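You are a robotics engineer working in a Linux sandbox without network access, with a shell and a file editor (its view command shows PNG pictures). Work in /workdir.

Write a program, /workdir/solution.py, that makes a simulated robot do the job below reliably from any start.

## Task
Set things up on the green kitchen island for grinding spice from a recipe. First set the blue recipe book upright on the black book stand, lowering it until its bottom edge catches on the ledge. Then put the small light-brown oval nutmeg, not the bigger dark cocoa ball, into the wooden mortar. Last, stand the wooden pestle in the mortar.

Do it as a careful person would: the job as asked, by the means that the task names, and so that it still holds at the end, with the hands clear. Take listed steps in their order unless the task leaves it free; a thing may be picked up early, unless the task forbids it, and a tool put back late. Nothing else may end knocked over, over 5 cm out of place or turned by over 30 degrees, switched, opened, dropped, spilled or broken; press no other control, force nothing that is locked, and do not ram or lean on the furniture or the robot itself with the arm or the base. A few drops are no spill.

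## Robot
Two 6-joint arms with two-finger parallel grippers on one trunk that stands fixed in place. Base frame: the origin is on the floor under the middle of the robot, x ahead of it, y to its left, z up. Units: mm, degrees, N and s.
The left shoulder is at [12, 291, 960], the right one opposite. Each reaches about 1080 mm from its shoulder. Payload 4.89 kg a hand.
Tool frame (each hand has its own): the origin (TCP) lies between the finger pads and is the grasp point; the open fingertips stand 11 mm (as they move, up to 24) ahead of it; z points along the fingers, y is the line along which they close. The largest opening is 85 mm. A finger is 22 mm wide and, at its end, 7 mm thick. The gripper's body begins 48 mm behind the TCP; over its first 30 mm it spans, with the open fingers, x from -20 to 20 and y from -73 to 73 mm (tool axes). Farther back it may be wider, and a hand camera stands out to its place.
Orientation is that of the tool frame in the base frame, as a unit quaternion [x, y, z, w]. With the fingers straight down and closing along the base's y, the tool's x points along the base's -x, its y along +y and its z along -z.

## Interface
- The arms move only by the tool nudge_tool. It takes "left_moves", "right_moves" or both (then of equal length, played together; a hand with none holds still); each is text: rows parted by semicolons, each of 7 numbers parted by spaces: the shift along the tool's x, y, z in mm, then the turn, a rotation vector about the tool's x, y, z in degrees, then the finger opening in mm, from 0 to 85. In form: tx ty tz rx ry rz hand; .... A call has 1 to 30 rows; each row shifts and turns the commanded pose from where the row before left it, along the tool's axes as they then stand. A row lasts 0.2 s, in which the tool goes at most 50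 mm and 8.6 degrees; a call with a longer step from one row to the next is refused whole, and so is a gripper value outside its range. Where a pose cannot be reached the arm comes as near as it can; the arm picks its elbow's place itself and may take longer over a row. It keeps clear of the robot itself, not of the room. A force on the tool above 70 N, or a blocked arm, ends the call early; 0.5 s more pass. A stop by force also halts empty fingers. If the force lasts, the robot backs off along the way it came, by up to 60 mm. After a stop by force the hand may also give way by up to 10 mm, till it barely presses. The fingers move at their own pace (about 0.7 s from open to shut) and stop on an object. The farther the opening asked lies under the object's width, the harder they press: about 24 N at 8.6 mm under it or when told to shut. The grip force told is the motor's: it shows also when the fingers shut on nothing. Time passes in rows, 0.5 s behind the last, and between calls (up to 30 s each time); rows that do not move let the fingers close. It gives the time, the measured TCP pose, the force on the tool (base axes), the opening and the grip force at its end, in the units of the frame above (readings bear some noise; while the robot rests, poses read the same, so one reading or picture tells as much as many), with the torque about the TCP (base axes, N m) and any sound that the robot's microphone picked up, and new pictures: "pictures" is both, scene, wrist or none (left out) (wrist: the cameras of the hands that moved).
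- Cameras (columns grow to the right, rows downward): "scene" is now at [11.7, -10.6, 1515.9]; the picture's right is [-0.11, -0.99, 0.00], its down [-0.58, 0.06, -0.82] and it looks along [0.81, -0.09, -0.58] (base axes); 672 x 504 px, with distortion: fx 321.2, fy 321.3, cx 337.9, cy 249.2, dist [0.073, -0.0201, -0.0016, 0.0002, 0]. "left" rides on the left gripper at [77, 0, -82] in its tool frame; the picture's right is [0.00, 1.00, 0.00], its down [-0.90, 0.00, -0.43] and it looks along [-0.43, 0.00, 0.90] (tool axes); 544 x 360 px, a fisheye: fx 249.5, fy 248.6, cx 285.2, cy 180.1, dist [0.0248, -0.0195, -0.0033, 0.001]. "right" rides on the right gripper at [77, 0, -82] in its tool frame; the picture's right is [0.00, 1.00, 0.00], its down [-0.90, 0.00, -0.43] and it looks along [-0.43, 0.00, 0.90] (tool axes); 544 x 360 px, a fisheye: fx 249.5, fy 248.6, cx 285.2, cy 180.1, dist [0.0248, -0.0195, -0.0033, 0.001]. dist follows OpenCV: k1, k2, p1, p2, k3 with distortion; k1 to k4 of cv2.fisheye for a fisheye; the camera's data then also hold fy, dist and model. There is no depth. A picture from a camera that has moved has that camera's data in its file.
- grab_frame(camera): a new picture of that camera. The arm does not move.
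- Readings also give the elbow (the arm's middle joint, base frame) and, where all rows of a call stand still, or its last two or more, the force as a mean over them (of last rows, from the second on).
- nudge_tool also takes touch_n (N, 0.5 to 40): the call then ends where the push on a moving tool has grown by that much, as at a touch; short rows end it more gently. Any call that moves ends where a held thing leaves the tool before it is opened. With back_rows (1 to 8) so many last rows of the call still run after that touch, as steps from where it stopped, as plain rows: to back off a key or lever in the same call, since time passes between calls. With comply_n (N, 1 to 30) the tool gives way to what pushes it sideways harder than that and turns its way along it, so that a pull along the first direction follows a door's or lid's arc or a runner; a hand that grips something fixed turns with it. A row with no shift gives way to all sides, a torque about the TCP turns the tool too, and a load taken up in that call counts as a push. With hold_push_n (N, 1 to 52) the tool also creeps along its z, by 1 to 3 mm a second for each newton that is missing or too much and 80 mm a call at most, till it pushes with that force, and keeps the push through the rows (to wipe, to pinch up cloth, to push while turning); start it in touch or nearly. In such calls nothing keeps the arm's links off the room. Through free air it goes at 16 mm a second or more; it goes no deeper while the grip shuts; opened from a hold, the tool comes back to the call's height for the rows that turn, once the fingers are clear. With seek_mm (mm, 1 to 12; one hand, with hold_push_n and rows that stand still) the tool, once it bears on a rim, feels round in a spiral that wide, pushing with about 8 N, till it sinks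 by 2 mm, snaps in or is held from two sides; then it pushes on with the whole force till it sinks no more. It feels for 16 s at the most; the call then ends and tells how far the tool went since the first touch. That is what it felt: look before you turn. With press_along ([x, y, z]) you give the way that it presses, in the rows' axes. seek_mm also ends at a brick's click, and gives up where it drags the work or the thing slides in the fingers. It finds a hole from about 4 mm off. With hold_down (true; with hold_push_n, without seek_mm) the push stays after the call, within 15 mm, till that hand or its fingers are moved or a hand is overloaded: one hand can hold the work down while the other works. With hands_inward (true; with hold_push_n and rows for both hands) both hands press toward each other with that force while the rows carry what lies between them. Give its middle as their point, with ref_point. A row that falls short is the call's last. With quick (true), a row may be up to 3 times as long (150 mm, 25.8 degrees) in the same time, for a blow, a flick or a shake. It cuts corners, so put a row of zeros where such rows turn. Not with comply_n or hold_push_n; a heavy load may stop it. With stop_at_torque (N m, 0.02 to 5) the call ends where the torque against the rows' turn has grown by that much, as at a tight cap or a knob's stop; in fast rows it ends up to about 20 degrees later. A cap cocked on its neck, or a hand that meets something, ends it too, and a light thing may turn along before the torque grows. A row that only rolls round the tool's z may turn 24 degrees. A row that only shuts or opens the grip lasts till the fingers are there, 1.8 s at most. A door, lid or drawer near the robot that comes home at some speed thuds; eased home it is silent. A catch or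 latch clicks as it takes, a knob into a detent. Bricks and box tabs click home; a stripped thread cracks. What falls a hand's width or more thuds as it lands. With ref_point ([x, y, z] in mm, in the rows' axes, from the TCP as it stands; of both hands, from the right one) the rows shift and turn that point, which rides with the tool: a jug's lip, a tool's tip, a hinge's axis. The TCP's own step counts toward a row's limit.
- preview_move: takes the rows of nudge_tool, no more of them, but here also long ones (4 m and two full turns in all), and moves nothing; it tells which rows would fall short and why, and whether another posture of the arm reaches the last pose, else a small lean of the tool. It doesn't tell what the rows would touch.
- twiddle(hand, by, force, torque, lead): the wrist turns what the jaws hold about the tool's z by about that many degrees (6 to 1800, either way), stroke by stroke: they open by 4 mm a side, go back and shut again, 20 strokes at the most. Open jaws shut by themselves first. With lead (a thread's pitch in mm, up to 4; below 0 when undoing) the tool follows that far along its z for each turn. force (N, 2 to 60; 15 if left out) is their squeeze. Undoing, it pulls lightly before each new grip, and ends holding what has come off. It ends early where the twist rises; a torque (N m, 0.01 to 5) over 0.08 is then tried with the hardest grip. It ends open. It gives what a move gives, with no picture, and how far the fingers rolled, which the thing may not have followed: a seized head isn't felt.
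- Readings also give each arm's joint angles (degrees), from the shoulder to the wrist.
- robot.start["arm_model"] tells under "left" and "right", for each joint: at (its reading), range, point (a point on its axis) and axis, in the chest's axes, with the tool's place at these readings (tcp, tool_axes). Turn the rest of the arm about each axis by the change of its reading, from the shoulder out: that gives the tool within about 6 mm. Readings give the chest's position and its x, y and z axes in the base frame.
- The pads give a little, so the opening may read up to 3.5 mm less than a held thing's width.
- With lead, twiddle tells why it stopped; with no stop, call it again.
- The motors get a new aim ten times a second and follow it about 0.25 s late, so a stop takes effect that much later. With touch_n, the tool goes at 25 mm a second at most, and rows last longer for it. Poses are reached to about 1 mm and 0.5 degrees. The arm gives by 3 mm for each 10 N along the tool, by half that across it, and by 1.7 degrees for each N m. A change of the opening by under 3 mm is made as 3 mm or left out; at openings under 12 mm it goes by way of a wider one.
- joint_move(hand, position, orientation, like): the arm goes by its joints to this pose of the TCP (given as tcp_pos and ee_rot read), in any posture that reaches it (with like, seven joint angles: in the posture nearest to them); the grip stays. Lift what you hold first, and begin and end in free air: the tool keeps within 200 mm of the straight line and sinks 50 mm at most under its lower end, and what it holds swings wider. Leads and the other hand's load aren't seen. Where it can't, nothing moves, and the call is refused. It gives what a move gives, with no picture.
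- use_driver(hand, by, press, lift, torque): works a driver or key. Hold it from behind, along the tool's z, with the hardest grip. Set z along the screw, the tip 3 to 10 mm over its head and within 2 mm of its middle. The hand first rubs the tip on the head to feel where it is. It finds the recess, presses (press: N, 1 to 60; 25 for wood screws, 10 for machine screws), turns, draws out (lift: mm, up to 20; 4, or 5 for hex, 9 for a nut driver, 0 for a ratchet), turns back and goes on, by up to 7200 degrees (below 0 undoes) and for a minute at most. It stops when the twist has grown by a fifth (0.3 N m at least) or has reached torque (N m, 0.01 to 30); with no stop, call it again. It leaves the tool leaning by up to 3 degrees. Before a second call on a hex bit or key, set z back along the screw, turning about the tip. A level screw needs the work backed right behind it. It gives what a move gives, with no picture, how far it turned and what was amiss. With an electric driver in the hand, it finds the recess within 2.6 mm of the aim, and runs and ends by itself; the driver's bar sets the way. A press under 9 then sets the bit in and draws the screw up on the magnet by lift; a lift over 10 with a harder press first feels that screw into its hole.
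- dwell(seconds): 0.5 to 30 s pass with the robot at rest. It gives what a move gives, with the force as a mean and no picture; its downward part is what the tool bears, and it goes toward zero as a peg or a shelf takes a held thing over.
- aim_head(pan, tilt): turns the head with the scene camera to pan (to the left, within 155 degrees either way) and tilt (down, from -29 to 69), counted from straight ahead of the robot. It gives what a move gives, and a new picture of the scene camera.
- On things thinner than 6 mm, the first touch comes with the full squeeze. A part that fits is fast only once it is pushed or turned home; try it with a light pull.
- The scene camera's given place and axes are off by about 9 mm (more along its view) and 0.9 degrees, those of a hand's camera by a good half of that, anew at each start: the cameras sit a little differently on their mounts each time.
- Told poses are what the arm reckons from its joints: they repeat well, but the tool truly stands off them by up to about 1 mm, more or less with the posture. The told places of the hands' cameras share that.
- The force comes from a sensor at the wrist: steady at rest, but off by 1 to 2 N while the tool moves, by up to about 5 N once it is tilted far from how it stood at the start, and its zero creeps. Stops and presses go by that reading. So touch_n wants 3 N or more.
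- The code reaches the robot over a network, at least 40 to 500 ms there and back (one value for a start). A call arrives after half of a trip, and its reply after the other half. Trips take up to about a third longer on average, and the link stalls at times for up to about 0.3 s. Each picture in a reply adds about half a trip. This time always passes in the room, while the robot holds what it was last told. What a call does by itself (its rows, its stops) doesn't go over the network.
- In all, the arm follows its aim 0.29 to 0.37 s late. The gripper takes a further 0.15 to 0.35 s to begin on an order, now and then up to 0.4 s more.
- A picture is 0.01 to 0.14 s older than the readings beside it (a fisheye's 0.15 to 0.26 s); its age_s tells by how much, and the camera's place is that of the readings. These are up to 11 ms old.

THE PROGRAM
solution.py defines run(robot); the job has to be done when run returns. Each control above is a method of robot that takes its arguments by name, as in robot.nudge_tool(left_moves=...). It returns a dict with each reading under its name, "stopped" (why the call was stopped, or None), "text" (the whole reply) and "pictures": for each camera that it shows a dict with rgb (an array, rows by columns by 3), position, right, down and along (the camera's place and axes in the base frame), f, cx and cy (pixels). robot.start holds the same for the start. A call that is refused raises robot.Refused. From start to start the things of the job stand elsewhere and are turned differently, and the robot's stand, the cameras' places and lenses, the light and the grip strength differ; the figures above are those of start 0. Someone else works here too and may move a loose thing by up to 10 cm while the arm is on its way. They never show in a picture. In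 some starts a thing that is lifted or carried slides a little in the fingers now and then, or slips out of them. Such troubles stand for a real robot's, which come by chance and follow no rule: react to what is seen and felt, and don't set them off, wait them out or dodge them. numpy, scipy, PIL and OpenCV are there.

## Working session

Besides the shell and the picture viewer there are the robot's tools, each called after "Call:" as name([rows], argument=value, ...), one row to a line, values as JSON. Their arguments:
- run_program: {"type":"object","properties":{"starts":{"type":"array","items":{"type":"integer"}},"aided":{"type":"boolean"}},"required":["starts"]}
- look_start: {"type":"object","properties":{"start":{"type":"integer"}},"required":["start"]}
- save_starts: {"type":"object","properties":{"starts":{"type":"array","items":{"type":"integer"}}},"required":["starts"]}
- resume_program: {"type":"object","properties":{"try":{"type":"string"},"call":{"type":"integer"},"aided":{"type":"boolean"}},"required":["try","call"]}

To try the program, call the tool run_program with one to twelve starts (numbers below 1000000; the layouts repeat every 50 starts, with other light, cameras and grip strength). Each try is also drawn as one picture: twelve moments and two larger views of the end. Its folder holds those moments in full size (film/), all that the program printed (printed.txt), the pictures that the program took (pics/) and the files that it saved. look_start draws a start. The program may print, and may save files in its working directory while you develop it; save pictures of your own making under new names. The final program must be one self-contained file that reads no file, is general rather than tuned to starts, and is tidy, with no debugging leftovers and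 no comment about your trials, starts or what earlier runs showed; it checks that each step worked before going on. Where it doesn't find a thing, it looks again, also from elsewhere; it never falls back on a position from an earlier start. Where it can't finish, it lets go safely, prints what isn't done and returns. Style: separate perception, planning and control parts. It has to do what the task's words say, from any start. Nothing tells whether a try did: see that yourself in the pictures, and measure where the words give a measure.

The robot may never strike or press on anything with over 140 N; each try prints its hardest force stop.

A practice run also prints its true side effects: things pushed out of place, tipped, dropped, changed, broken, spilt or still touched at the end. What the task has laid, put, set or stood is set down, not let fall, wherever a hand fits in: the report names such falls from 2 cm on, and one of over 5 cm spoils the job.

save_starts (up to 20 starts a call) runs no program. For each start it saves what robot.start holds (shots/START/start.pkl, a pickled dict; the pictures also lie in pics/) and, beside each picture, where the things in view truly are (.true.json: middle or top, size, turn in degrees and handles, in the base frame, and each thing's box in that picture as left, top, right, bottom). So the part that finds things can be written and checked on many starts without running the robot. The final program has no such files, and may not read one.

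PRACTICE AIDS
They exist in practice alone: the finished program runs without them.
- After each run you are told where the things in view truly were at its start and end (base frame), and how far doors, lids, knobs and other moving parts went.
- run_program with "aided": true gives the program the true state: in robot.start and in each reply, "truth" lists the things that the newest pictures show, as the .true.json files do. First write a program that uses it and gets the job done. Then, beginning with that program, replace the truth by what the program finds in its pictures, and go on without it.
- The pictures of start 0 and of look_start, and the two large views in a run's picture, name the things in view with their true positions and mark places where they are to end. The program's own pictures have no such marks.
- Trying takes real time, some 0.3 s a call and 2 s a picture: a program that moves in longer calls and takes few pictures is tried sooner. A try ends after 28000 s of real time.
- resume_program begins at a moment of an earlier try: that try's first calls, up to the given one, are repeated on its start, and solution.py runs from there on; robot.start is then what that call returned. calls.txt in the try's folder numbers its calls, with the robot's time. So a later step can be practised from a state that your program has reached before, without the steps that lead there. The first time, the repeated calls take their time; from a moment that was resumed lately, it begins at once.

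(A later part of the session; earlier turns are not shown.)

```bash
cd /workdir && cat src/00_head.py src/20_robot.py src/30_shapes.py
```

```text
"""Sets the kitchen island up for grinding spice.

The recipe book goes on its stand, then the nutmeg into the mortar, and last the pestle is stood in the mortar.

Perception fits models of the things to the edges in the hand cameras' pictures, and carves the free room out
of the same pictures. Planning chooses grasps, placements, viewpoints and routes in that room. Control carries
them out, looks again before each grasp and each release, and checks each step before it begins the next.
"""
# =============================================================================
# Model of the robot
# =============================================================================

CAMERA = frame([-0.4322, 0, 0.9018], Y, [77, 0, -82])
OPEN = 85.0
PALM = np.vstack([balls([(0, y, -68) for y in (-17, 0, 17)], 21), balls([(0, 0, z) for z in (-100, -125, -150)], 39),
                  balls([(82, 0, -102), (50, 0, -112)], 25), balls([(-44, 0, z) for z in (-88, -100, -112)], 15)])
FOOTPRINT = np.vstack([PALM, balls([(0, 0, z) for z in (14, -4, -22, -42)], (14, 14, 17, 20))])
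MAST = balls([(-30, 0, z) for z in range(900, 1600, 70)], 90)


def fingertip(gap):
    """How far the fingertips stand ahead of the TCP at this opening."""
    return math.sqrt(57.5 ** 2 - (gap / 2 - 5.5) ** 2) - 33


def gripper_balls(gap):
    """Fingers, palm and camera in the tool frame."""
    half, tip = gap / 2, fingertip(gap)
    swing = math.atan2(37, 44) - math.asin((half - 5.5) / 57.5)
    inner, outer = np.array([half + 7.7, tip - 44.5]), np.array([half + 25.7, tip - 51])
    knuckle = np.array([30.6, -83.5]) + turn(Z, math.degrees(swing))[:2, :2] @ [31.5, -4.1]

    def link(a, b, count, across, radius):
        return balls([(x, *p) for p in np.linspace(a, b, count) for x in across], radius)

    finger = np.vstack([
        link((half + 3.5, tip - 3.5), (half + 3.5, tip - 34), 5, (-7.5, 0, 7.5), 3.8),
        link((half + 6, tip - 30), inner, 2, (-6, 6), 6),
        link(inner, outer, 3, (-7, 7), 7),
        link(outer, knuckle, 5, (-5, 5), 7.5),
        link(inner, (13.2, -77.5), 5, (-12, 12), 7.5),
        link(knuckle, (30.6, -83.5), 3, (-5, 5), 9)])
    return np.vstack([PALM, finger, finger * [1, -1, 1, 1]])


class Arm:
    """Kinematics of one arm; a posture holds the angles of its six moving joints.

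    The links are covered by OWN balls, of which the hand can meet the first UPPER.
    LEVERS tell about how many mm a degree of each joint sweeps.
    """

    LOW = np.array([-165, -90, 7, -60, 14, -172])
    HIGH = np.array([165, 105, 158, 265, 166, 172])
    LINKS = ((1, 2, 8, 55), (2, 3, 3, 64), (3, 4, 10, 44), (4, 5, 4, 46), (5, 6, 3, 46), (6, 7, 3, 42))
    UPPER, OWN = 25, 34
    LEVERS = np.array([12, 12, 9, 5, 5, 3])

    def __init__(self, side):
        self.side = side
        self.base = np.array([60.0, 420.0 * side, 960.0])

    def _chain(self, postures):
        pan, lift, elbow, pitch, yaw, roll = np.moveaxis(np.radians(postures), -1, 0)[..., None]
        ahead = X * np.cos(pan) - Y * self.side * np.sin(pan)
        inward = -self.side * np.cross(Z, ahead)
        slope = lift + elbow - pitch
        out = ahead * np.cos(slope) - Z * np.sin(slope)
        z = inward * np.cos(yaw) - (ahead * np.sin(slope) + Z * np.cos(slope)) * np.sin(yaw)
        x = -out * np.cos(roll) + self.side * np.cross(z, out) * np.sin(roll)
        steps = [self.base + 0 * z, 138 * inward, 425 * (ahead * np.sin(lift) + Z * np.cos(lift)),
                 -131 * inward, 392 * (ahead * np.sin(lift + elbow) + Z * np.cos(lift + elbow)),
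                 127 * inward, 100 * out, 70 * z, 172 * z]
        joints = np.cumsum(steps, axis=0)
        return joints, frame(z, x, joints[-1])

    def travel(self, a, b):
        return norm((a - b) * self.LEVERS)

    def tool(self, postures):
        return self._chain(postures)[1]

    def balls(self, postures, hand):
        """The links, followed by the balls that ride on the tool."""
        joints, tool = self._chain(postures)
        centres = [np.linspace(joints[a], joints[b], count, axis=-2) for a, b, count, _ in self.LINKS]
        centres += [(joints[b] + 20 * unit(joints[b] - joints[a]))[..., None, :] for a, b in ((5, 4), (4, 5), (7, 6))]
        radii = np.concatenate([[radius] * count for _, _, count, radius in self.LINKS] + [[46] * 3])
        centres = np.concatenate(centres, axis=-2)
        links = np.concatenate([centres, np.broadcast_to(radii[:, None], centres[..., :1].shape)], -1)
        return np.concatenate([links, carried(tool, hand)], axis=-2)

    def solve(self, tools):
        """Postures for tool poses; NaN where a pose is out of reach."""
        x, z = tools[..., :3, 0], tools[..., :3, 2]
        wrist = tools[..., :3, 3] - 242 * z - self.base
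        with np.errstate(invalid='ignore'):
            bearing = np.arctan2(wrist[..., 1], wrist[..., 0]) + self.side * np.arcsin(134 / norm(wrist[..., :2]))
            ahead = X * np.cos(bearing)[..., None] + Y * np.sin(bearing)[..., None]
            yaw = np.arccos(np.clip(-self.side * dot(z, np.cross(Z, ahead)), -1, 1))
            slope = np.arctan2(-dot(z, ahead), -z[..., 2])
            out = ahead * np.cos(slope)[..., None] - Z * np.sin(slope)[..., None]
            far, high = dot(wrist - 100 * out, ahead), (wrist - 100 * out)[..., 2]
            elbow = np.arccos((far ** 2 + high ** 2 - 425 ** 2 - 392 ** 2) / (2 * 425 * 392))
            lift = np.arctan2(far, high) - np.arctan2(392 * np.sin(elbow), 425 + 392 * np.cos(elbow))
            roll = np.arctan2(self.side * dot(z, np.cross(out, x)), -dot(out, x))
            pitch = (lift + elbow - slope + 1.3) % (2 * math.pi) - 1.3
        postures = np.degrees(np.stack([-self.side * bearing, lift, elbow, pitch, yaw, roll], axis=-1))
        inside = np.all((postures >= self.LOW) & (postures <= self.HIGH), axis=-1)
        return np.where(inside[..., None], postures, np.nan)


def looking(eye, target, up):
    """The tool pose whose camera looks from eye at target, with this side up in the picture."""
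    along = unit(np.asarray(target, float) - eye)
    return frame(along, np.cross(along, up), eye) @ inverse(CAMERA)


# =============================================================================
# Models of the things
# =============================================================================

class Solid:
    """A convex piece of one colour, with points spread along its edges."""

    def __init__(self, corners, colour):
        hull = ConvexHull(corners)
        self.colour = colour
        self.planes = np.unique(hull.equations.round(5), axis=0)
        samples = []
        for face, neighbours in enumerate(hull.neighbors):
            for k, other in enumerate(neighbours):
                one, two = hull.equations[[face, other], :3]
                if other > face and one @ two < 0.9999:
                    a, b = corners[np.delete(hull.simplices[face], k)]
                    count = max(1, round(norm(b - a) / 8))
                    samples += [(a + (b - a) * (i + 0.5) / count, unit(b - a), one, two) for i in range(count)]
        self.samples = np.array(samples)

    def beyond(self, point):
        return np.max(self.planes[:, :3] @ point + self.planes[:, 3])

    def depth(self, eye, rays):
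        """How far along each ray from the eye the piece begins."""
        closing = rays @ self.planes[:, :3].T + 1e-12
        crossing = -(self.planes[:, :3] @ eye + self.planes[:, 3]) / closing
        enter = np.where(closing < 0, crossing, -np.inf).max(axis=1)
        leave = np.where(closing > 0, crossing, np.inf).min(axis=1)
        return np.where((enter < leave) & (leave > 0), enter, np.inf)


class Shape:
    """Convex pieces that give a thing's outline; subclasses add distances and a cover of balls."""

    def __init__(self, solids, low, high):
        self.solids = solids
        self.colours = np.array([solid.colour for solid in solids] + [''])
        self.samples = np.vstack([solid.samples for solid in solids])
        self.owners = np.concatenate([[solid.colour] * len(solid.samples) for solid in solids])
        self.middle, self.radius = (low + high) / 2, norm(high - low) / 2

    @cached_property
    def marks(self):
        """Points in the thing and just outside it, each with a colour that speaks for or against it."""
        random = np.random.default_rng(0)
        inner, outer = [], []
        for solid in (solid for solid in self.solids if solid.colour != 'paper'):
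            points, _, one, two = np.moveaxis(solid.samples, 1, 0)
            deeper = points + (points.mean(axis=0) - points) * random.uniform(0.1, 0.6, (len(points), 1))
            inner += [(point, solid.colour) for point in deeper]
            outer += [(point, solid.colour) for point in points + 16 * unit(one + two)
                      if min(other.beyond(point) for other in self.solids) > 9]
        inner, outer = ([group[i] for i in random.permutation(len(group))[:50]] for group in (inner, outer))
        return [(point, colour, weight / len(group))
                for group, own, bare in ((inner, 1, -0.3), (outer, -0.5, 0.5)) for point, colour in group
                for colour, weight in ((colour, own), ('table', bare))]

    def colour_along(self, eye, points):
        depths = np.array([solid.depth(eye, points - eye) for solid in self.solids])
        return self.colours[np.where(np.isfinite(depths).any(axis=0), depths.argmin(axis=0), -1)]

    def outline(self, eye, width):
        """Edge points that part two colours as seen from the eye, their outward ways and inner colours."""
        points, along, one, two = np.moveaxis(self.samples, 1, 0)
        rays = points - eye
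        rim = dot(rays, one) * dot(rays, two) < 0
        points, colours = points[rim], self.owners[rim]
        outward = unit(np.cross(along[rim], rays[rim]))
        outward *= np.sign(dot(outward, (one + two)[rim]))[:, None]
        aside = outward * width * norm(rays[rim])[:, None]
        inner, outer = np.split(self.colour_along(eye, np.vstack([points - aside, points + aside / 4])), 2)
        keep = (inner == colours) & (outer != colours)
        return points[keep], outward[keep], colours[keep]


class Boxes(Shape):
    """A thing made of boxes, each given as (colour, low corner, high corner, pose)."""

    def __init__(self, *boxes, cover=None):
        self.boxes = [(inverse(placed @ shift(np.add(low, high) / 2)), np.subtract(high, low) / 2)
                      for _, low, high, placed in boxes]
        corners = [apply(placed, list(itertools.product(*zip(low, high)))) for _, low, high, placed in boxes]
        super().__init__([Solid(points, box[0]) for points, box in zip(corners, boxes)],
                         np.min(corners, axis=(0, 1)), np.max(corners, axis=(0, 1)))
        self.cover = cover

    def distance(self, points):
        beyond = np.array([abs(apply(back, points)) - half for back, half in self.boxes])
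        return (norm(np.maximum(beyond, 0)) + np.minimum(beyond.max(axis=-1), 0)).min(axis=0)


class Turned(Shape):
    """A thing that is round about its z axis; profiles are lists of (z, radius)."""

    MARGIN = 100

    def __init__(self, colour, outside, hollow=(), facets=24, seen=None):
        circle = np.array([heading(360 * i / facets) for i in range(facets)])
        rings = [circle * radius + Z * z for z, radius in seen or outside]
        self.outside = np.array(outside, float)
        widest = self.outside[:, 1].max()
        super().__init__([Solid(np.vstack(pair), colour) for pair in zip(rings, rings[1:])],
                         np.array([-widest, -widest, outside[0][0]]), np.array([widest, widest, outside[-1][0]]))
        stations = np.linspace(outside[1][0], outside[-2][0], 12)
        self.cover = balls(stations[:, None] * Z, np.interp(stations, *self.outside.T))
        self.first = outside[0][0] - self.MARGIN
        size = np.ptp(np.vstack([self.outside, (0, 0)]), axis=0).astype(int) + 2 * self.MARGIN
        z, radius = np.indices(size) + np.array([self.first, 0])[:, None, None]
        solid = radius <= np.interp(z, *self.outside.T, left=-1, right=-1)
        if hollow:
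            solid &= radius > np.interp(z, *np.transpose(hollow), left=-1)
        self.field = ndimage.distance_transform_edt(~solid) - ndimage.distance_transform_edt(solid) + solid

    def distance(self, points):
        index = np.stack([points[..., 2] - self.first, norm(points[..., :2])])
        return ndimage.map_coordinates(self.field, index, order=1, mode='nearest')


BOOK_HALF = np.array([80.0, 8.0, 115.0])
BOOK = Boxes(('blue', (-80, -8, -115), (80, -7.6, 69), pose()),
             ('band', (-80, -8, 69), (80, -7.6, 115), pose()),
             ('paper', (-80, -7.6, -115), (80, 8, 115), pose()),
             cover=balls(lattice(np.linspace(-73, 73, 7), [0], np.linspace(-108, 108, 10)), 8))

LEDGE_TOP, LIP_FACE = 8.0, -55.0
STAND = Boxes(('black', (-90, -60, 0), (90, 60, LEDGE_TOP), pose()),
              ('black', (-90, -60, 0), (90, LIP_FACE, 24), pose()),
              ('black', (-85, 0, 0), (85, 4, 202), shift(0, -12.2, LEDGE_TOP) @ turn(X, -18)))

MORTAR_FLOOR, MORTAR_RIM = 35.0, 105.0
MORTAR = Turned('wood',
                [(0, 59), (8, 61), (18, 60), (28, 46), (36, 46), (48, 59), (62, 66), (78, 71), (MORTAR_RIM, 72)],
                hollow=[(32, 38), (48, 47), (70, 56), (MORTAR_RIM, 59)])

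PESTLE = Turned('wood', [(-100, 14), (-90, 22), (-48, 20), (3, 13.6), (68, 12.6), (91, 17), (100, 8)], facets=12)

NUTMEG = Turned('tan', [(-14.5, 2), (-12, 6), (-7, 9), (0, 10.3), (7, 9), (12, 6), (14.5, 2)], facets=12)

# The pot is known by its dark opening; a collar stands for its handles, whichever way they point.
POT = Turned('black', [(0, 110), (20, 126), (121, 128), (122, 176), (150, 176), (151, 130), (160, 130)],
             hollow=[(4, 105), (20, 120), (160, 121)], facets=48, seen=[(159, 124.5), (160, 125)])


def on_ledge(lean, skew=0, aside=0, inset=0):
    """The book's pose in the stand's frame, with its bottom edge on the ledge, so far behind the lip."""
    inset += BOOK_HALF[0] * math.sin(math.radians(abs(skew))) + 2 * BOOK_HALF[1] * math.cos(math.radians(lean))
    return (shift(aside, LIP_FACE + inset, LEDGE_TOP) @ turn(Z, skew) @ turn(X, -lean)
            @ shift(0, -BOOK_HALF[1], BOOK_HALF[2]))


def in_pot(bearing, lean):
    """The book's pose in the pot's frame, leaning on the rim; with a lean below zero its cover faces down."""
    slope = math.radians(abs(lean))
    offset = 91 - 156 * math.tan(slope) - BOOK_HALF[1] / math.cos(slope)
    return (turn(Z, bearing) @ shift(0, offset, 4) @ turn(X, -abs(lean))
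            @ shift(0, 0, BOOK_HALF[2] + BOOK_HALF[1] * math.tan(slope)) @ turn(Z, 180 * (lean < 0)))


def on_floor(bearing, radius, tilt=0, spin=0):
    """The nutmeg's pose in the mortar's frame, lying off the floor's middle."""
    return turn(Z, bearing) @ shift(radius, 0, MORTAR_FLOOR + 16) @ turn(Y, -tilt) @ turn(Z, spin) @ frame(X, Z)


def on_foot(bearing, radius, lean=0):
    """The pestle's pose in the mortar's frame, standing off the floor's middle and leaning outward."""
    return turn(Z, bearing) @ shift(radius, 0, MORTAR_FLOOR) @ turn(Y, lean) @ shift(0, 0, 100 + lean / 5)
```

```bash
cd /workdir && cat src/80_planner.py; cat dev/tail.py; cat dev/lg.sh; cat dev/sub.py
```

```text
# =============================================================================
# Planning: grasps, placements, viewpoints and routes
# =============================================================================

STANDOFF = 90.0
SAFE = 18.0
PASS_COST, PARK_COST = 35.0, 200.0
OFFERS = np.array([shift(x, y, z) @ turn(Z, yaw) @ turn(X, -lean) for x in (420, 520) for y in (-130, 0, 130)
                   for z in (1130, 1260) for yaw in range(0, 360, 30) for lean in (-20, 0, 20)])


@dataclass
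class Grasp:
    """A hand, its tool's pose in the thing's frame, and the opening and the distance to come in with."""
    hand: object
    grasp: np.ndarray
    gap: float
    standoff: float
    cost: float

    def way_in(self, errand):
        """The tool poses at which the hand waits, at which the fingers have come in, and at which they shut."""
        reached, tool = errand.way_in(errand.thing.placed, self.grasp)
        return np.array([reached @ backed(self.standoff), reached, tool])


def separation(spheres, others):
    """The least gap between each set of spheres and one other set."""
    points = spheres[..., :3]
    near = np.all((points > others[:, :3].min(axis=0) - 180) & (points < others[:, :3].max(axis=0) + 180), axis=-1)
    gaps = np.full(near.shape, 120.0)
    parts = np.array_split(points[near], near.sum() // 2000 + 1)
    gaps[near] = np.concatenate([(cdist(part, others[:, :3]) - others[:, 3]).min(axis=1) for part in parts])
    return np.min(gaps - spheres[..., 3], axis=-1)


def crowding(grasps, held):
    """The cost of a gripper in each grasp of a flat thing being near one that holds it and then draws back."""
    leaving = np.vstack([carried(held @ backed(back), FOOTPRINT) for back in (0, 30, 60, STANDOFF)])
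    gaps = separation(carried(grasps, FOOTPRINT), leaving)
    return np.where(gaps > 14, 3 * np.maximum(32 - gaps, 0), np.inf)


def homeward(arm, points):
    return unit((arm.base - points) * [1, 1, 0])


def effort(arm, starts, ends):
    """The cost of going from posture to posture, high where the tool would have to turn the long way round."""
    first, middle, last = (arm.tool(postures)[..., :3, :3] for postures in (starts, (starts + ends) / 2, ends))
    one, two, direct = (np.degrees(np.arccos(np.clip((np.sum(a * b, axis=(-2, -1)) - 1) / 2, -1, 1)))
                        for a, b in ((first, middle), (middle, last), (first, last)))
    return np.nan_to_num(arm.travel(starts, ends) / 200 + 0.5 * np.maximum(one + two - direct - 30, 0))


class Planner:
    """leeway is how much of the safety margins a grasp or a placement may use up."""

    def __init__(self, world):
        self.world, self.leeway = world, 0
        self.random = np.random.default_rng(0)

    def slack(self, arm, postures, riding, without=(), rival=None):
        """How much room each posture leaves, over a margin that grows with the size of the part.

        riding are the balls on the tool, without the things to ignore, rival the other arm's balls.
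        """
        result = np.full(postures.shape[:-1], -np.inf)
        reached = ~np.isnan(postures[..., 0])
        if not reached.any():
            return result
        spheres = arm.balls(postures[reached], riding)
        points, radii = spheres[..., :3], spheres[0, :, 3]
        low = (points[..., 2] < TABLE + 380) & (points[..., 0] > 280)
        gaps = np.full(low.shape, 130.0)
        gaps[low] = np.min([self.world.clutter.distance(points[low])]
                           + [thing.distance(points[low], 130) for thing in self.world.known(*without)], axis=0)
        above = np.where(low, points[..., 2] - TABLE, 130) + np.where(radii < 4, 7, 0)
        room = np.min(np.minimum(gaps, above) - 1.15 * radii, axis=-1)
        riders = spheres[:, arm.OWN:][:, riding[:, 3] >= 8]
        own = norm(riders[:, :, None, :3] - spheres[:, None, :arm.UPPER, :3]) - riders[..., 3:] - radii[:arm.UPPER]
        room[(own.min(axis=(1, 2)) < 27) | np.any(low & (points[..., 2] - radii < TABLE + 1), axis=-1)] = -20
        others = MAST if rival is None else np.vstack([MAST, rival])
        result[reached] = np.minimum(room, separation(spheres, others) - 10)
        return result

    def tightness(self, slack):
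        """The cost of having so little room to spare."""
        return np.where(slack > -self.leeway, 2 * np.maximum(8 - slack, 0), np.inf)

    def grasp_costs(self, hand, errand, placed, grasps, rival=None):
        """The opening and the standoff to come with, and the cost, for taking the thing at this pose by each grasp.

        At the edge of the arm's reach the standoff is shorter, as long as the fingertips stay off the thing.
        """
        reached, tools = errand.way_in(placed, grasps)
        backs = np.arange(STANDOFF, 39, -10)
        standoffs = backs[np.isnan(hand.arm.solve(reached @ backed(backs[:, None]))[..., 0]).argmin(axis=0)]
        stages = np.vstack([[tools], reached @ backed(np.outer((0, 0.28, 0.56, 1), standoffs))])
        tips = apply(inverse(placed) @ stages[-1], [(side, 0, fingertip(errand.narrow)) for side in (-11, 0, 11)])
        postures = hand.arm.solve(stages)
        postures[:, np.isnan(postures).any(axis=(0, 2)) | (np.ptp(postures, axis=0).max(axis=-1) > 40)
                 | (errand.thing.shape.distance(tips).min(axis=-1) < 7)] = np.nan
        costs = []
        for extra, gap in enumerate(errand.wide):
            slack = np.min(self.slack(hand.arm, postures, gripper_balls(gap), [errand.thing], rival), axis=0)
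            slack = np.minimum(slack, self.slack(hand.arm, np.where(slack[:, None] > -20, postures[0], np.nan),
                                                 gripper_balls(errand.narrow), [errand.thing], rival))
            costs.append(self.tightness(slack) + 6 * extra)
        cost = (np.min(costs, axis=0) + 0.3 * (STANDOFF - standoffs)
                + np.nan_to_num(hand.arm.travel(postures[-1], hand.posture)) / 250)
        for miss in errand.misses:
            cost += 20 * ((norm((tools - miss)[:, :3, 3]) < 16) & (angle(tools[:, :3, 2], miss[:3, 2]) < 12))
        return np.array(errand.wide)[np.argmin(costs, axis=0)], standoffs, cost

    def goal_costs(self, hand, errand, grasps, goals, favour=0):
        """The cost of setting the thing down, for pairs of grasps and goals, and the postures to hover in.

        favour eases the margins by so many mm, so that a plan outlasts small changes in what is seen.
        No leeway lets the gripper reach into the target itself.
        """
        tools = goals @ grasps
        stages = [goals @ shift(errand.hover * part) @ grasps for part in (0.1, 0.5, 1)]
        postures = hand.arm.solve(np.stack([tools, *stages, tools @ backed(STANDOFF - 8 * favour)]))
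        postures[:, np.isnan(postures).any(axis=(0, 2)) | (np.ptp(postures, axis=0).max(axis=-1) > 50)] = np.nan
        spheres = carried(tools, gripper_balls(errand.release))
        fits = np.min(errand.target.distance(spheres[..., :3], 50) - spheres[..., 3], axis=-1) > -1.5 - favour
        slack = np.where(fits, np.inf, -np.inf)
        for posture, gap in zip(postures, [errand.release] + [errand.narrow + 5] * 3 + [errand.release]):
            posture[slack <= -self.leeway] = np.nan
            slack = np.minimum(slack, self.slack(hand.arm, posture, gripper_balls(gap), [errand.thing]) + 2 + favour)
        spare = np.minimum(postures - Arm.LOW, Arm.HIGH - postures)[:4].min(axis=(0, 2))
        return self.tightness(slack) + np.nan_to_num(np.maximum(13 - spare, 0)), postures[3]

    def placing_costs(self, hand, errand, grasps, starts=None):
        """The least cost of setting the thing down from each grasp."""
        goals = errand.goals()
        best = np.full(len(grasps), np.inf)
        for goal, cost in zip(goals.poses, goals.costs):
            left = best > cost + 15
            if left.any():
                costs, hovers = self.goal_costs(hand, errand, grasps[left], goal)
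                if starts is not None:
                    costs += effort(hand.arm, starts[left], hovers)
                best[left] = np.minimum(best[left], cost + costs)
        return best

    def prospects(self, hands, errand):
        """For each hand and grasp, the cost of setting the thing down at once, and by way of the other hand."""
        grasps = errand.grasps
        direct = np.array([self.placing_costs(hand, errand, grasps.poses) for hand in hands])
        if np.isinf(direct.min()):
            raise NoWay(f'the {errand.target.name} is out of reach of both hands')
        errand.bearable = max(errand.bearable, direct.min() + 30)
        direct[direct > errand.bearable] = np.inf
        crowded = np.array([crowding(grasps.poses, held) for held in grasps.poses])
        steps, passing = PASS_COST + grasps.costs + np.maximum(crowded, crowded.T), np.inf
        for _ in range(3):
            passing = np.min(steps + np.minimum(direct, passing)[::-1, None], axis=-1)
        return direct, passing

    def choose_grasp(self, hands, errand):
        """The best way to pick the thing up, with a view to setting it down, passing it on or parking it."""
        grasps, best = errand.grasps, None
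        _, tools = errand.way_in(errand.thing.placed, grasps.poses)
        passes = self.prospects(hands, errand)[1] if errand.can_pass else np.full((2, len(tools)), PARK_COST)
        for hand, passing in zip(hands, passes):
            gaps, standoffs, costs = self.grasp_costs(hand, errand, errand.thing.placed, grasps.poses)
            lifted = hand.arm.solve(shift(errand.lift * Z + 60 * homeward(hand.arm, errand.thing.centre)) @ tools)
            costs += grasps.costs + 40 * np.isnan(lifted[:, 0])
            order = [i for i in np.argsort(costs)[:150 if errand.can_pass else 25] if np.isfinite(costs[i])]
            if order:
                placing = self.placing_costs(hand, errand, grasps.poses[order], hand.arm.solve(tools[order]))
                totals = costs[order] + np.minimum(placing, passing[order])
                if totals.min() < (best.cost if best else np.inf):
                    i = order[totals.argmin()]
                    best = Grasp(hand, grasps.poses[i], gaps[i], standoffs[i], totals.min())
        if best is None:
            raise NoWay(f'no hand can take the {errand.thing.name} where it lies')
        return best

    def still_fits(self, errand, plan):
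        return np.isfinite(self.grasp_costs(plan.hand, errand, errand.thing.placed, plan.grasp[None])[-1][0])

    def way_up(self, hand, errand):
        """Tool poses that raise the held thing without turning it, as far as there is room and reach."""
        slants = Z + np.outer((0.24, 0, -0.24), homeward(hand.arm, errand.thing.centre))
        tools = pose(at=slants[:, None] * np.arange(6, errand.lift, 6)[:, None]) @ hand.tool
        slack = self.slack(hand.arm, hand.arm.solve(tools), hand.riding(), [errand.thing])
        steps = np.cumprod(slack > min(slack[:, 0].max() - 2, SAFE), axis=1).sum(axis=1)
        return tools[steps.argmax(), :max(4, steps.max())]

    def choose_goal(self, hand, errand):
        """The best pose to set the held thing down in; one that it hovers over already is not given up lightly."""
        goals = errand.goals()
        below = np.array([close(errand.thing.placed, goal @ shift(errand.hover)) for goal in goals.poses])
        costs, hovers = self.goal_costs(hand, errand, inverse(hand.hold), goals.poses, 2 + below)
        costs += goals.costs
        if costs.min() > errand.bearable:
            raise WrongGrasp(f'the {errand.target.name} is out of reach with this grasp')
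        costs[costs > errand.bearable] = np.inf
        return goals.poses[np.argmin(costs + effort(hand.arm, hand.posture, hovers))]

    def choose_parking(self, hand, errand):
        """The tool pose that sets the held thing down as it lay: the book in its pot, others on the open table."""
        steps = [0] if errand.can_pass else range(-240, 241, 40)
        offsets = lattice(steps, steps, [0]).reshape(-1, 3)
        places = pose(at=offsets) @ errand.origin
        tools = places @ inverse(hand.hold)
        room = self.slack(hand.arm, hand.arm.solve(shift(0, 0, 70) @ tools), hand.riding(), [errand.thing])
        around = places[:, None, :3, 3] + lattice((-70, 0, 70), (-70, 0, 70), [0]).reshape(-1, 3)
        return tools[np.argmax(room + 100 * self.world.clutter.bare(around).mean(axis=1) - norm(offsets) / 20)]

    def choose_pass(self, giver, taker, errand, offers=OFFERS):
        """Where the giver should hold the thing out, and how the taker should take it."""
        grasps, held = errand.grasps, inverse(giver.hold)
        onward = np.min(self.prospects((taker, giver), errand), axis=0)[0]
        costs = grasps.costs + crowding(grasps.poses, held) + onward
        order = [i for i in np.argsort(costs)[:50] if np.isfinite(costs[i])]
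        postures = giver.arm.solve(offers @ held)
        reaching = effort(giver.arm, giver.posture, postures)
        reaching[np.isnan(giver.arm.solve(offers @ held @ backed(STANDOFF))[:, 0])] += 40
        room = self.slack(giver.arm, postures, giver.riding(), [errand.thing])
        reaching[room < 5 + SAFE * (len(offers) > 1)] = np.inf
        best = None
        for i in np.argsort(reaching)[:60]:
            if not order or not np.isfinite(reaching[i]):
                break
            rival = giver.arm.balls(postures[i], gripper_balls(errand.wide[0]))
            gaps, standoffs, taking = self.grasp_costs(taker, errand, offers[i], grasps.poses[order], rival)
            totals = reaching[i] + taking + costs[order]
            if totals.min() < (best[1].cost if best else np.inf):
                k = totals.argmin()
                best = postures[i], Grasp(taker, grasps.poses[order[k]], gaps[k], standoffs[k], totals[k])
        if best is None:
            raise NoWay(f'the hands cannot pass the {errand.thing.name}')
        return best

    def viewpoints(self, hand, thing, placed, rival, taken, along=None):
        """Postures from which the hand's camera sees the thing, so placed, well, best first.

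        The camera is to look from elsewhere than the eyes already taken and, if one is given, along a line.
        """
        centre = apply(placed, thing.shape.middle)
        ways = np.array([turn(Z, bearing)[:3, :3] @ turn(Y, -height)[:3, 0]
                         for bearing in range(0, 360, 20) for height in (18, 30, 45, 60, 80)])
        eyes = centre + np.vstack([ways * distance for distance in ((480, 540) if thing.astray else (280, 370, 480))])
        cameras = frame(centre - eyes, X + 0.01 * Z, eyes)
        marks, colours, _ = map(np.array, zip(*thing.shape.marks[:40:2]))
        points = apply(placed, marks)
        rays = points - eyes[:, None]
        sight = points[:, None] - rays[:, :, None] * np.linspace(0.08, 1, 30)[:, None]
        covered = separation(np.concatenate([sight, np.zeros_like(sight[..., :1])], -1), rival) < 0
        covered |= hidden(points, eyes, self.world.known(thing))
        plain = np.array([thing.shape.colour_along(eye, marks) != colours for eye in apply(inverse(placed), eyes)])
        behind = points - rays * ((points[:, 2] - TABLE) / np.minimum(rays[..., 2], -1))[..., None]
        area = np.sqrt([np.linalg.det(np.cov(flat.T)) for flat in apply(inverse(cameras), points)[..., :2]])
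        busy = ~self.world.clutter.bare(behind)
        costs = (40 * covered.mean(axis=1) + 15 * plain.mean(axis=1) + 12 * busy.mean(axis=1)
                 + 20 * (1 - area / area.max()) + norm(eyes - centre) / 50)
        for eye in taken:
            costs += 0.6 * np.maximum(55 - angle(eyes - centre, eye - centre), 0)
        if along is not None:
            costs += 60 * (1 - abs(dot(unit(eyes - centre), along)))
        tools = np.stack([cameras @ turn(Z, roll) @ turn(X, -12) @ inverse(CAMERA) for roll in range(0, 360, 45)])
        postures = hand.arm.solve(tools)
        costs = (costs + hand.arm.travel(postures, hand.posture) / 120).ravel()
        postures = postures.reshape(-1, 6)[np.argsort(costs)[:600]]
        return postures[self.slack(hand.arm, postures, hand.riding(), rival=rival) > 2 * SAFE]

    def route(self, hand, goal, rival, swing=np.inf, short=0):
        """Legs of closely spaced postures that lead to the goal posture, or so far short of it, and the room at each.

        swing limits the lever by which the load's weight turns it in the fingers; leeway widens it.
        """
        if np.isnan(goal[0]):
            raise NoWay('the arm does not reach so far')
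        arm, riding, without = hand.arm, hand.riding(), [hand.load]
        ends = np.array([hand.posture, goal])
        end_tools = arm.tool(ends)
        end_slack = self.slack(arm, ends, riding, without, rival)

        def lever(tools):
            arms = tools[..., :3, :3] @ apply(hand.hold, hand.load.shape.middle) if hand.load else 0 * Z
            return abs(dot(np.cross(arms, Z), tools[..., :3, 1]))

        def allowed(postures):
            tools = arm.tool(postures)
            away = norm(tools[:, None, :3, 3] - end_tools[:, :3, 3])
            needed = np.minimum(SAFE, np.min(end_slack - 2 + 0.1 * away, axis=1))
            return ((self.slack(arm, postures, riding, without, rival) >= needed)
                    & (lever(tools) <= max(swing, *(lever(end_tools) + 8)) + 10 * self.leeway))

        def stretch(a, b, step):
            return np.linspace(a, b, math.ceil(arm.travel(a, b) / step) + 1)[1:]

        def free(a, b):
            return all(allowed(stretch(a, b, step)).all() for step in (90, 14) if arm.travel(a, b) > 0)

        stops = list(ends) if free(*ends) else self._detour(arm, ends, allowed, free)
        legs = []
        for leg in (stretch(a, b, 4) for a, b in zip(stops, stops[1:])):
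            near = np.cumsum(norm(arm.tool(leg)[:, :3, 3] - end_tools[1, :3, 3]) < short) > 0
            if not near.all():
                legs.append((leg[~near], self.slack(arm, leg[~near], riding, without, rival)))
            if near.any():
                break
        return legs

    def _scatter(self, arm, ends, count, boldness):
        """Random postures over and between the two ends."""
        first, last = arm.tool(ends)
        share = np.clip(self.random.uniform(-0.4, 1.4, (count, 1)), 0, 1)
        tools = arm.tool(ends[0] + share * (ends[1] - ends[0]))
        shortest = Rotation.from_rotvec(share[::2] * difference(first, last)[3:], True)
        tools[::2, :3, :3] = first[:3, :3] @ shortest.as_matrix()
        size = boldness * self.random.uniform(0.1, 1.2, (count, 1))
        tools[:, :3, 3] += size * self.random.normal(150 * Z + 130 * homeward(arm, tools[:, :3, 3]), 70)
        tools[:, :3, :3] @= Rotation.from_rotvec(size ** 2 * self.random.normal(0, 8, (count, 3)), True).as_matrix()
        postures = arm.solve(tools)
        return postures[~np.isnan(postures[:, 0])]

    def _detour(self, arm, ends, allowed, free):
        """The corners of a free way between the ends, found by growing a tree of postures from each."""
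        trees = [[ends[:1]], [ends[1:]]]
        for boldness in (1, 1, 1.5, 2):
            nodes = self._scatter(arm, ends, 500, boldness)
            nodes = nodes[allowed(nodes)][:120]
            for node in sorted(nodes, key=lambda node: arm.travel(ends, node).sum() + self.random.uniform(0, 400)):
                ways = []
                for tree in trees:
                    nearest = sorted(tree, key=lambda way: arm.travel(way[-1], node))[:2]
                    way = next((np.vstack([way, node]) for way in nearest if free(way[-1], node)), None)
                    if way is not None:
                        tree.append(way)
                        ways.append(way)
                if len(ways) == 2:
                    corners, rest = [ends[0]], np.vstack([ways[0][1:], ways[1][-2::-1]])
                    while len(rest):
                        farthest = next((i for i in range(len(rest) - 1, 0, -1) if free(corners[-1], rest[i])), 0)
                        corners, rest = corners + [rest[farthest]], rest[farthest + 1:]
                    return corners
        raise NoWay('there is no free way for the arm')


# ---- development tail: records every reply and logs against the truth ----
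import pickle, time, traceback, os
NAMES = {'mortar': 'wooden mortar'}
class Rec:
    def __init__(s, robot, log):
        s.robot, s.Refused, s.start, s.log = robot, robot.Refused, robot.start, log
        s.calls = [('start', {}, s.pack(robot.start))]; s.truth = {}; s.first = {}; s.t = 0; s.r = dict(robot.start); s.note(robot.start)
    def pack(s, r):
        r = dict(r); r.pop('text', None)
        r['pictures'] = {k: dict(p, rgb=cv2.imencode('.png', p['rgb'])[1]) for k, p in (r.get('pictures') or {}).items()}
        return r
    def note(s, r):
        s.r.update(r); s.t = r.get('t', s.t)
        for t in r.get('truth') or []:
            old = s.truth.get(t['name']); s.truth[t['name']] = t
            if old and t['name'] in ('book stand', 'wooden mortar') and norm(np.subtract(old['centre'], t['centre'])) > 3:
                s.log(f"!! {t['name']} moved {old['centre']} {old['yaw']} -> {t['centre']} {t['yaw']}")
    def __getattr__(s, name):
        def call(**kw):
            r = getattr(s.robot, name)(**kw); s.calls.append((name, kw, s.pack(r))); s.note(r)
            if name == 'nudge_tool':
                h = 'left' if 'left_moves' in kw else 'right'; rows = kw[h + '_moves'].split(';')
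                s.log(f"    {h[0]} {len(rows)}{'T' if 'touch_n' in kw else ''} {np.round(r[h + '_tcp_pos']).astype(int)} g{rows[-1].split()[-1][:4]}/{r[h + '_finger_gap']} {r[h + '_grip_force']}N F{r[h + '_wrist_force']} {r['stopped'] or ''}")
            return r
        return call
def instrument(rec, log):
    def rel(thing):
        t = rec.truth.get(NAMES.get(thing.name, thing.name))
        if t is None or thing.placed is None: return ''
        c = thing.placed[:3, 3].copy()
        if thing.name in ('mortar', 'book stand'): c[2] = t['centre'][2]
        return f"err{np.round(c - t['centre']).astype(int)} true{np.round(t['centre']).astype(int)} yaw{t['yaw']} tilt{t['tilt']}"
    def wrap(cls, name, before=None, after=None):
        f = getattr(cls, name)
        def g(self, *a, **k):
            if before: log(before(self, *a, **k))
            r = f(self, *a, **k)
            if after: log(after(r, self, *a, **k))
            return r
        setattr(cls, name, g)
    rat = []
    f0 = World.fit
    f1 = World.search
    def fit(self, thing, *a, **k):
        r = f0(self, thing, *a, **k); rat.append(f'{r.rating:.2f}/{r.seen}'); return r
    def search(self, *a, **k):
        n = len(rat); r = f1(self, *a, **k); rat[n:] = [f's{r.rating:.2f}/{r.seen}']; return r
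    World.fit, World.search = fit, search
    def flush():
        out = ' '.join(rat); rat.clear(); return out
    wrap(World, 'chart', after=lambda r, w, v: 'chart ' + ' '.join(flush().split()[6:]) + '\n' + '\n'.join(f'      {t.name} {rel(t)}' for t in w.things))
    wrap(World, 'locate', after=lambda r, w, t, v, *a, **k: f'  locate {t.name} v{len(v)} {r} [{flush()}] {rel(t)} up{angle(t.placed[:3, 2], Z):.0f}' + (f" pep{(math.degrees(math.atan2(w.peppercorns[1], w.peppercorns[0])) - rec.truth.get('wooden mortar', {}).get('yaw', 0)) % 360 - 180:.0f}/{norm(w.peppercorns):.1f}" if w.mortar in (t, t.host) else ''))
    holds = []
    wrap(World, 'follow', before=lambda w, h, v, *a: holds.append(h.hold), after=lambda r, w, h, v, *a: f'  follow {r} [{flush()}] {(lambda d: np.round(d, 1))(difference(pose(), h.hold @ inverse(holds[-1])))} {rel(h.load)}')
    def gd(p, e):
        z = p.grasp[:3, 2]
        return f'{p.hand.name} cost{p.cost:.0f} gap{p.gap} so{p.standoff:.0f} at{np.round(p.grasp[:3, 3]).astype(int)} z{np.round(z, 2)} phi{math.degrees(math.atan2(z[0], -z[2])):.0f} s{p.grasp[1, 1]:.0f}'
    wrap(Planner, 'choose_grasp', after=lambda r, p, hs, e: '  grasp ' + gd(r, e))
    wrap(Planner, 'choose_pass', after=lambda r, p, g, t, e, *a: '  pass ' + gd(r[1], e))
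    wrap(Planner, 'choose_goal', after=lambda r, p, h, e: f'  goal at{np.round((inverse(e.target.placed) @ r)[:3, 3]).astype(int)} up{angle(r[:3, 2], Z):.0f}')
    for n in ('pick_up', 'set_down', 'pass_over', 'survey', 'put_back'):
        wrap(Job, n, before=lambda j, *a, n=n: n.upper() + ' ' + (a[-1].thing.name if a else ''))
def dev_run(robot, out='log.txt', save=True):
    lines = []; t0 = time.time(); box = []
    def log(text):
        if text: lines.append(f'{len(box[0].calls) - 1 if box else 0:3d} {box[0].t if box else 0:5.0f} {text}')
    rec = Rec(robot, log); box.append(rec); instrument(rec, log)
    import builtins
    globals()['print'] = lambda *a: (builtins.print(len(rec.calls) - 1, *a), log('PRINT ' + ' '.join(map(str, a))))
    try:
        job = Job(rec); job.run()
    except Exception:
        log(traceback.format_exc()); builtins.print(traceback.format_exc()[-600:])
    finally:
        open(out, 'w').write('\n'.join(lines) + '\n')
        if save: pickle.dump(rec.calls, open('rec.pkl', 'wb'))
    builtins.print(f't{rec.t:.0f} calls{len(rec.calls)} real{time.time() - t0:.0f} cpu{time.process_time():.0f} mem{__import__("resource").getrusage(0).ru_maxrss // 1024}')
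    return job
def run(robot):
    dev_run(robot)
#!/bin/bash
# lg.sh RUN [from] [to]: log without the move lines
awk -v a=${2:-0} -v b=${3:-9999} '($1+0>=a && $1+0<=b) || /^      /' /workdir/runs/$1/log.txt | grep -v "^ *[0-9]* *[0-9]*     [lr] [0-9T]* \[" | { [ ${2:-0} -gt 0 ] && grep -v "^      " || cat; } | sed 's/ true\[[^]]*\]//; s/  */ /g; s/recipe //; s/book stand/stand/' | uniq | cut -c1-150
def sub(f,a,b,n=1):
    import glob
    f=glob.glob(f'/workdir/src/{f}*')[0] if f[:2].isdigit() else '/workdir/'+f
    s=open(f).read(); assert s.count(a)>=1,(f,a); assert n==0 or s.count(a)==n,(f,a,s.count(a)); open(f,'w').write(s.replace(a,b))
def between(f,a,b,new):
    import glob
    f=glob.glob(f'/workdir/src/{f}*')[0]; s=open(f).read(); i=s.index(a); j=s.index(b,i+1) if b else len(s); open(f,'w').write(s[:i]+new+s[j:])
```

```bash
cd /workdir && wc -l solution.py && tail -40 solution.py; grep -n "" runs/029_start218/log.txt | sed -n 1,5p >/dev/null; awk '$1>=52 && $1<=75' runs/029_start218/log.txt | cut -c1-170
```

```text
8 solution.py
def run(robot):
    def n(g,rows=1,m='0 0 0 0 0 0',**k):
        r=robot.nudge_tool(left_moves=';'.join([f'{m} {g:.2f}']+[f'0 0 0 0 0 0 {g:.2f}']*rows),**k)
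        return f"{r['left_finger_gap']}/{r['left_grip_force']}{'!' if r['stopped'] else ''} z{r['left_tcp_pos'][2]} Fz{r['left_mean force'][2]}"
    n(46,m='0 0 -30 0 0 0'); n(46,m='45 0 0 0 0 0'); n(19.5); print(n(19.5,4,m='0 0 27 0 0 0'))
    for _ in range(12):
        print(n(19.5,4,m='0 0 0.6 0 0 0'))
    n(19.5,m='0 0 -30 0 0 0')
 52   153     r 18T [ 717  -50 1234] g25.0/25.2 0.0N F[0.0, -0.3, 0.8] 
 54   153   locate recipe book v2 True [0.37/148 s0.68/201 0.68/201 0.00/0] err[ 3 -2  1] true[ 761  -54 1059] yaw73.0 tilt7 up27
 54   153 PICK_UP nutmeg
 54   153   grasp left cost18 gap46 so90 at[16  0  0] z[-1.  0.  0.] phi-90 s-1
 55   160     l 1 [ 619   54 1144] g46.0/46.5 0.0N F[-1.7, -2.0, 4.0] 
 56   165     l 20 [ 461  271 1057] g46.0/46.5 0.0N F[0.7, -0.3, 0.2] 
 57   171     r 24 [ 552  175 1087] g25.0/25.2 0.1N F[1.8, -0.7, -1.5] 
 59   171   locate nutmeg v2 True [0.74/78] err[1 1 0] true[462 269 950] yaw180.0 tilt0 up90 pep5/11.1
 60   179     l 30T [463 270 978] g46.0/46.5 0.1N F[-0.1, 0.2, 0.2] 
 61   181     l 3T [462 270 966] g46.0/46.5 0.1N F[-0.1, -0.3, 0.6] 
 62   182     l 1 [462 270 966] g24.0/24.5 0.1N F[0.2, 0.6, 0.3] 
 63   184     l 1 [462 270 967] g20.5/20.5 0.1N F[-0.3, 0.8, 0.3] 
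 64   187     l 1 [462 270 967] g17.5/20.5 0.0N F[0.0, 0.6, 0.3] stopped in row 1 (left hand): the held thing left the tool; the commanded pose is now the measured one
 65   192     l 21 [ 437  280 1081] g17.5/17.5 0.0N F[0.1, 0.0, -0.5] 
 66   195 PRINT Trying again: the nutmeg slipped out of the fingers.
 68   195   locate nutmeg v2 True [0.68/80] err[1 0 0] true[462 270 950] yaw-179.0 tilt0 up90 pep5/8.9
 68   195 PICK_UP nutmeg
 68   195   grasp left cost17 gap46 so90 at[16  0  0] z[-1.  0.  0.] phi-90 s-1
 69   199     l 1 [ 437  280 1080] g46.0/45.5 0.1N F[0.2, 0.0, -0.7] 
 70   201     l 5 [ 462  269 1056] g46.0/45.5 0.1N F[0.3, -0.2, 0.0] 
 71   204     r 5 [ 554  175 1088] g25.0/25.2 0.1N F[2.4, 0.1, -1.9] 
 73   204   locate nutmeg v2 True [0.72/79] err[1 0 0] true[462 270 950] yaw-179.0 tilt0 up90 pep5/7.1
 74   211     l 26T [462 270 966] g46.0/45.5 0.1N F[0.5, 0.7, 0.5] 
 75   213     l 1 [462 270 966] g24.0/23.5 0.1N F[0.9, 0.9, 0.4] 
```

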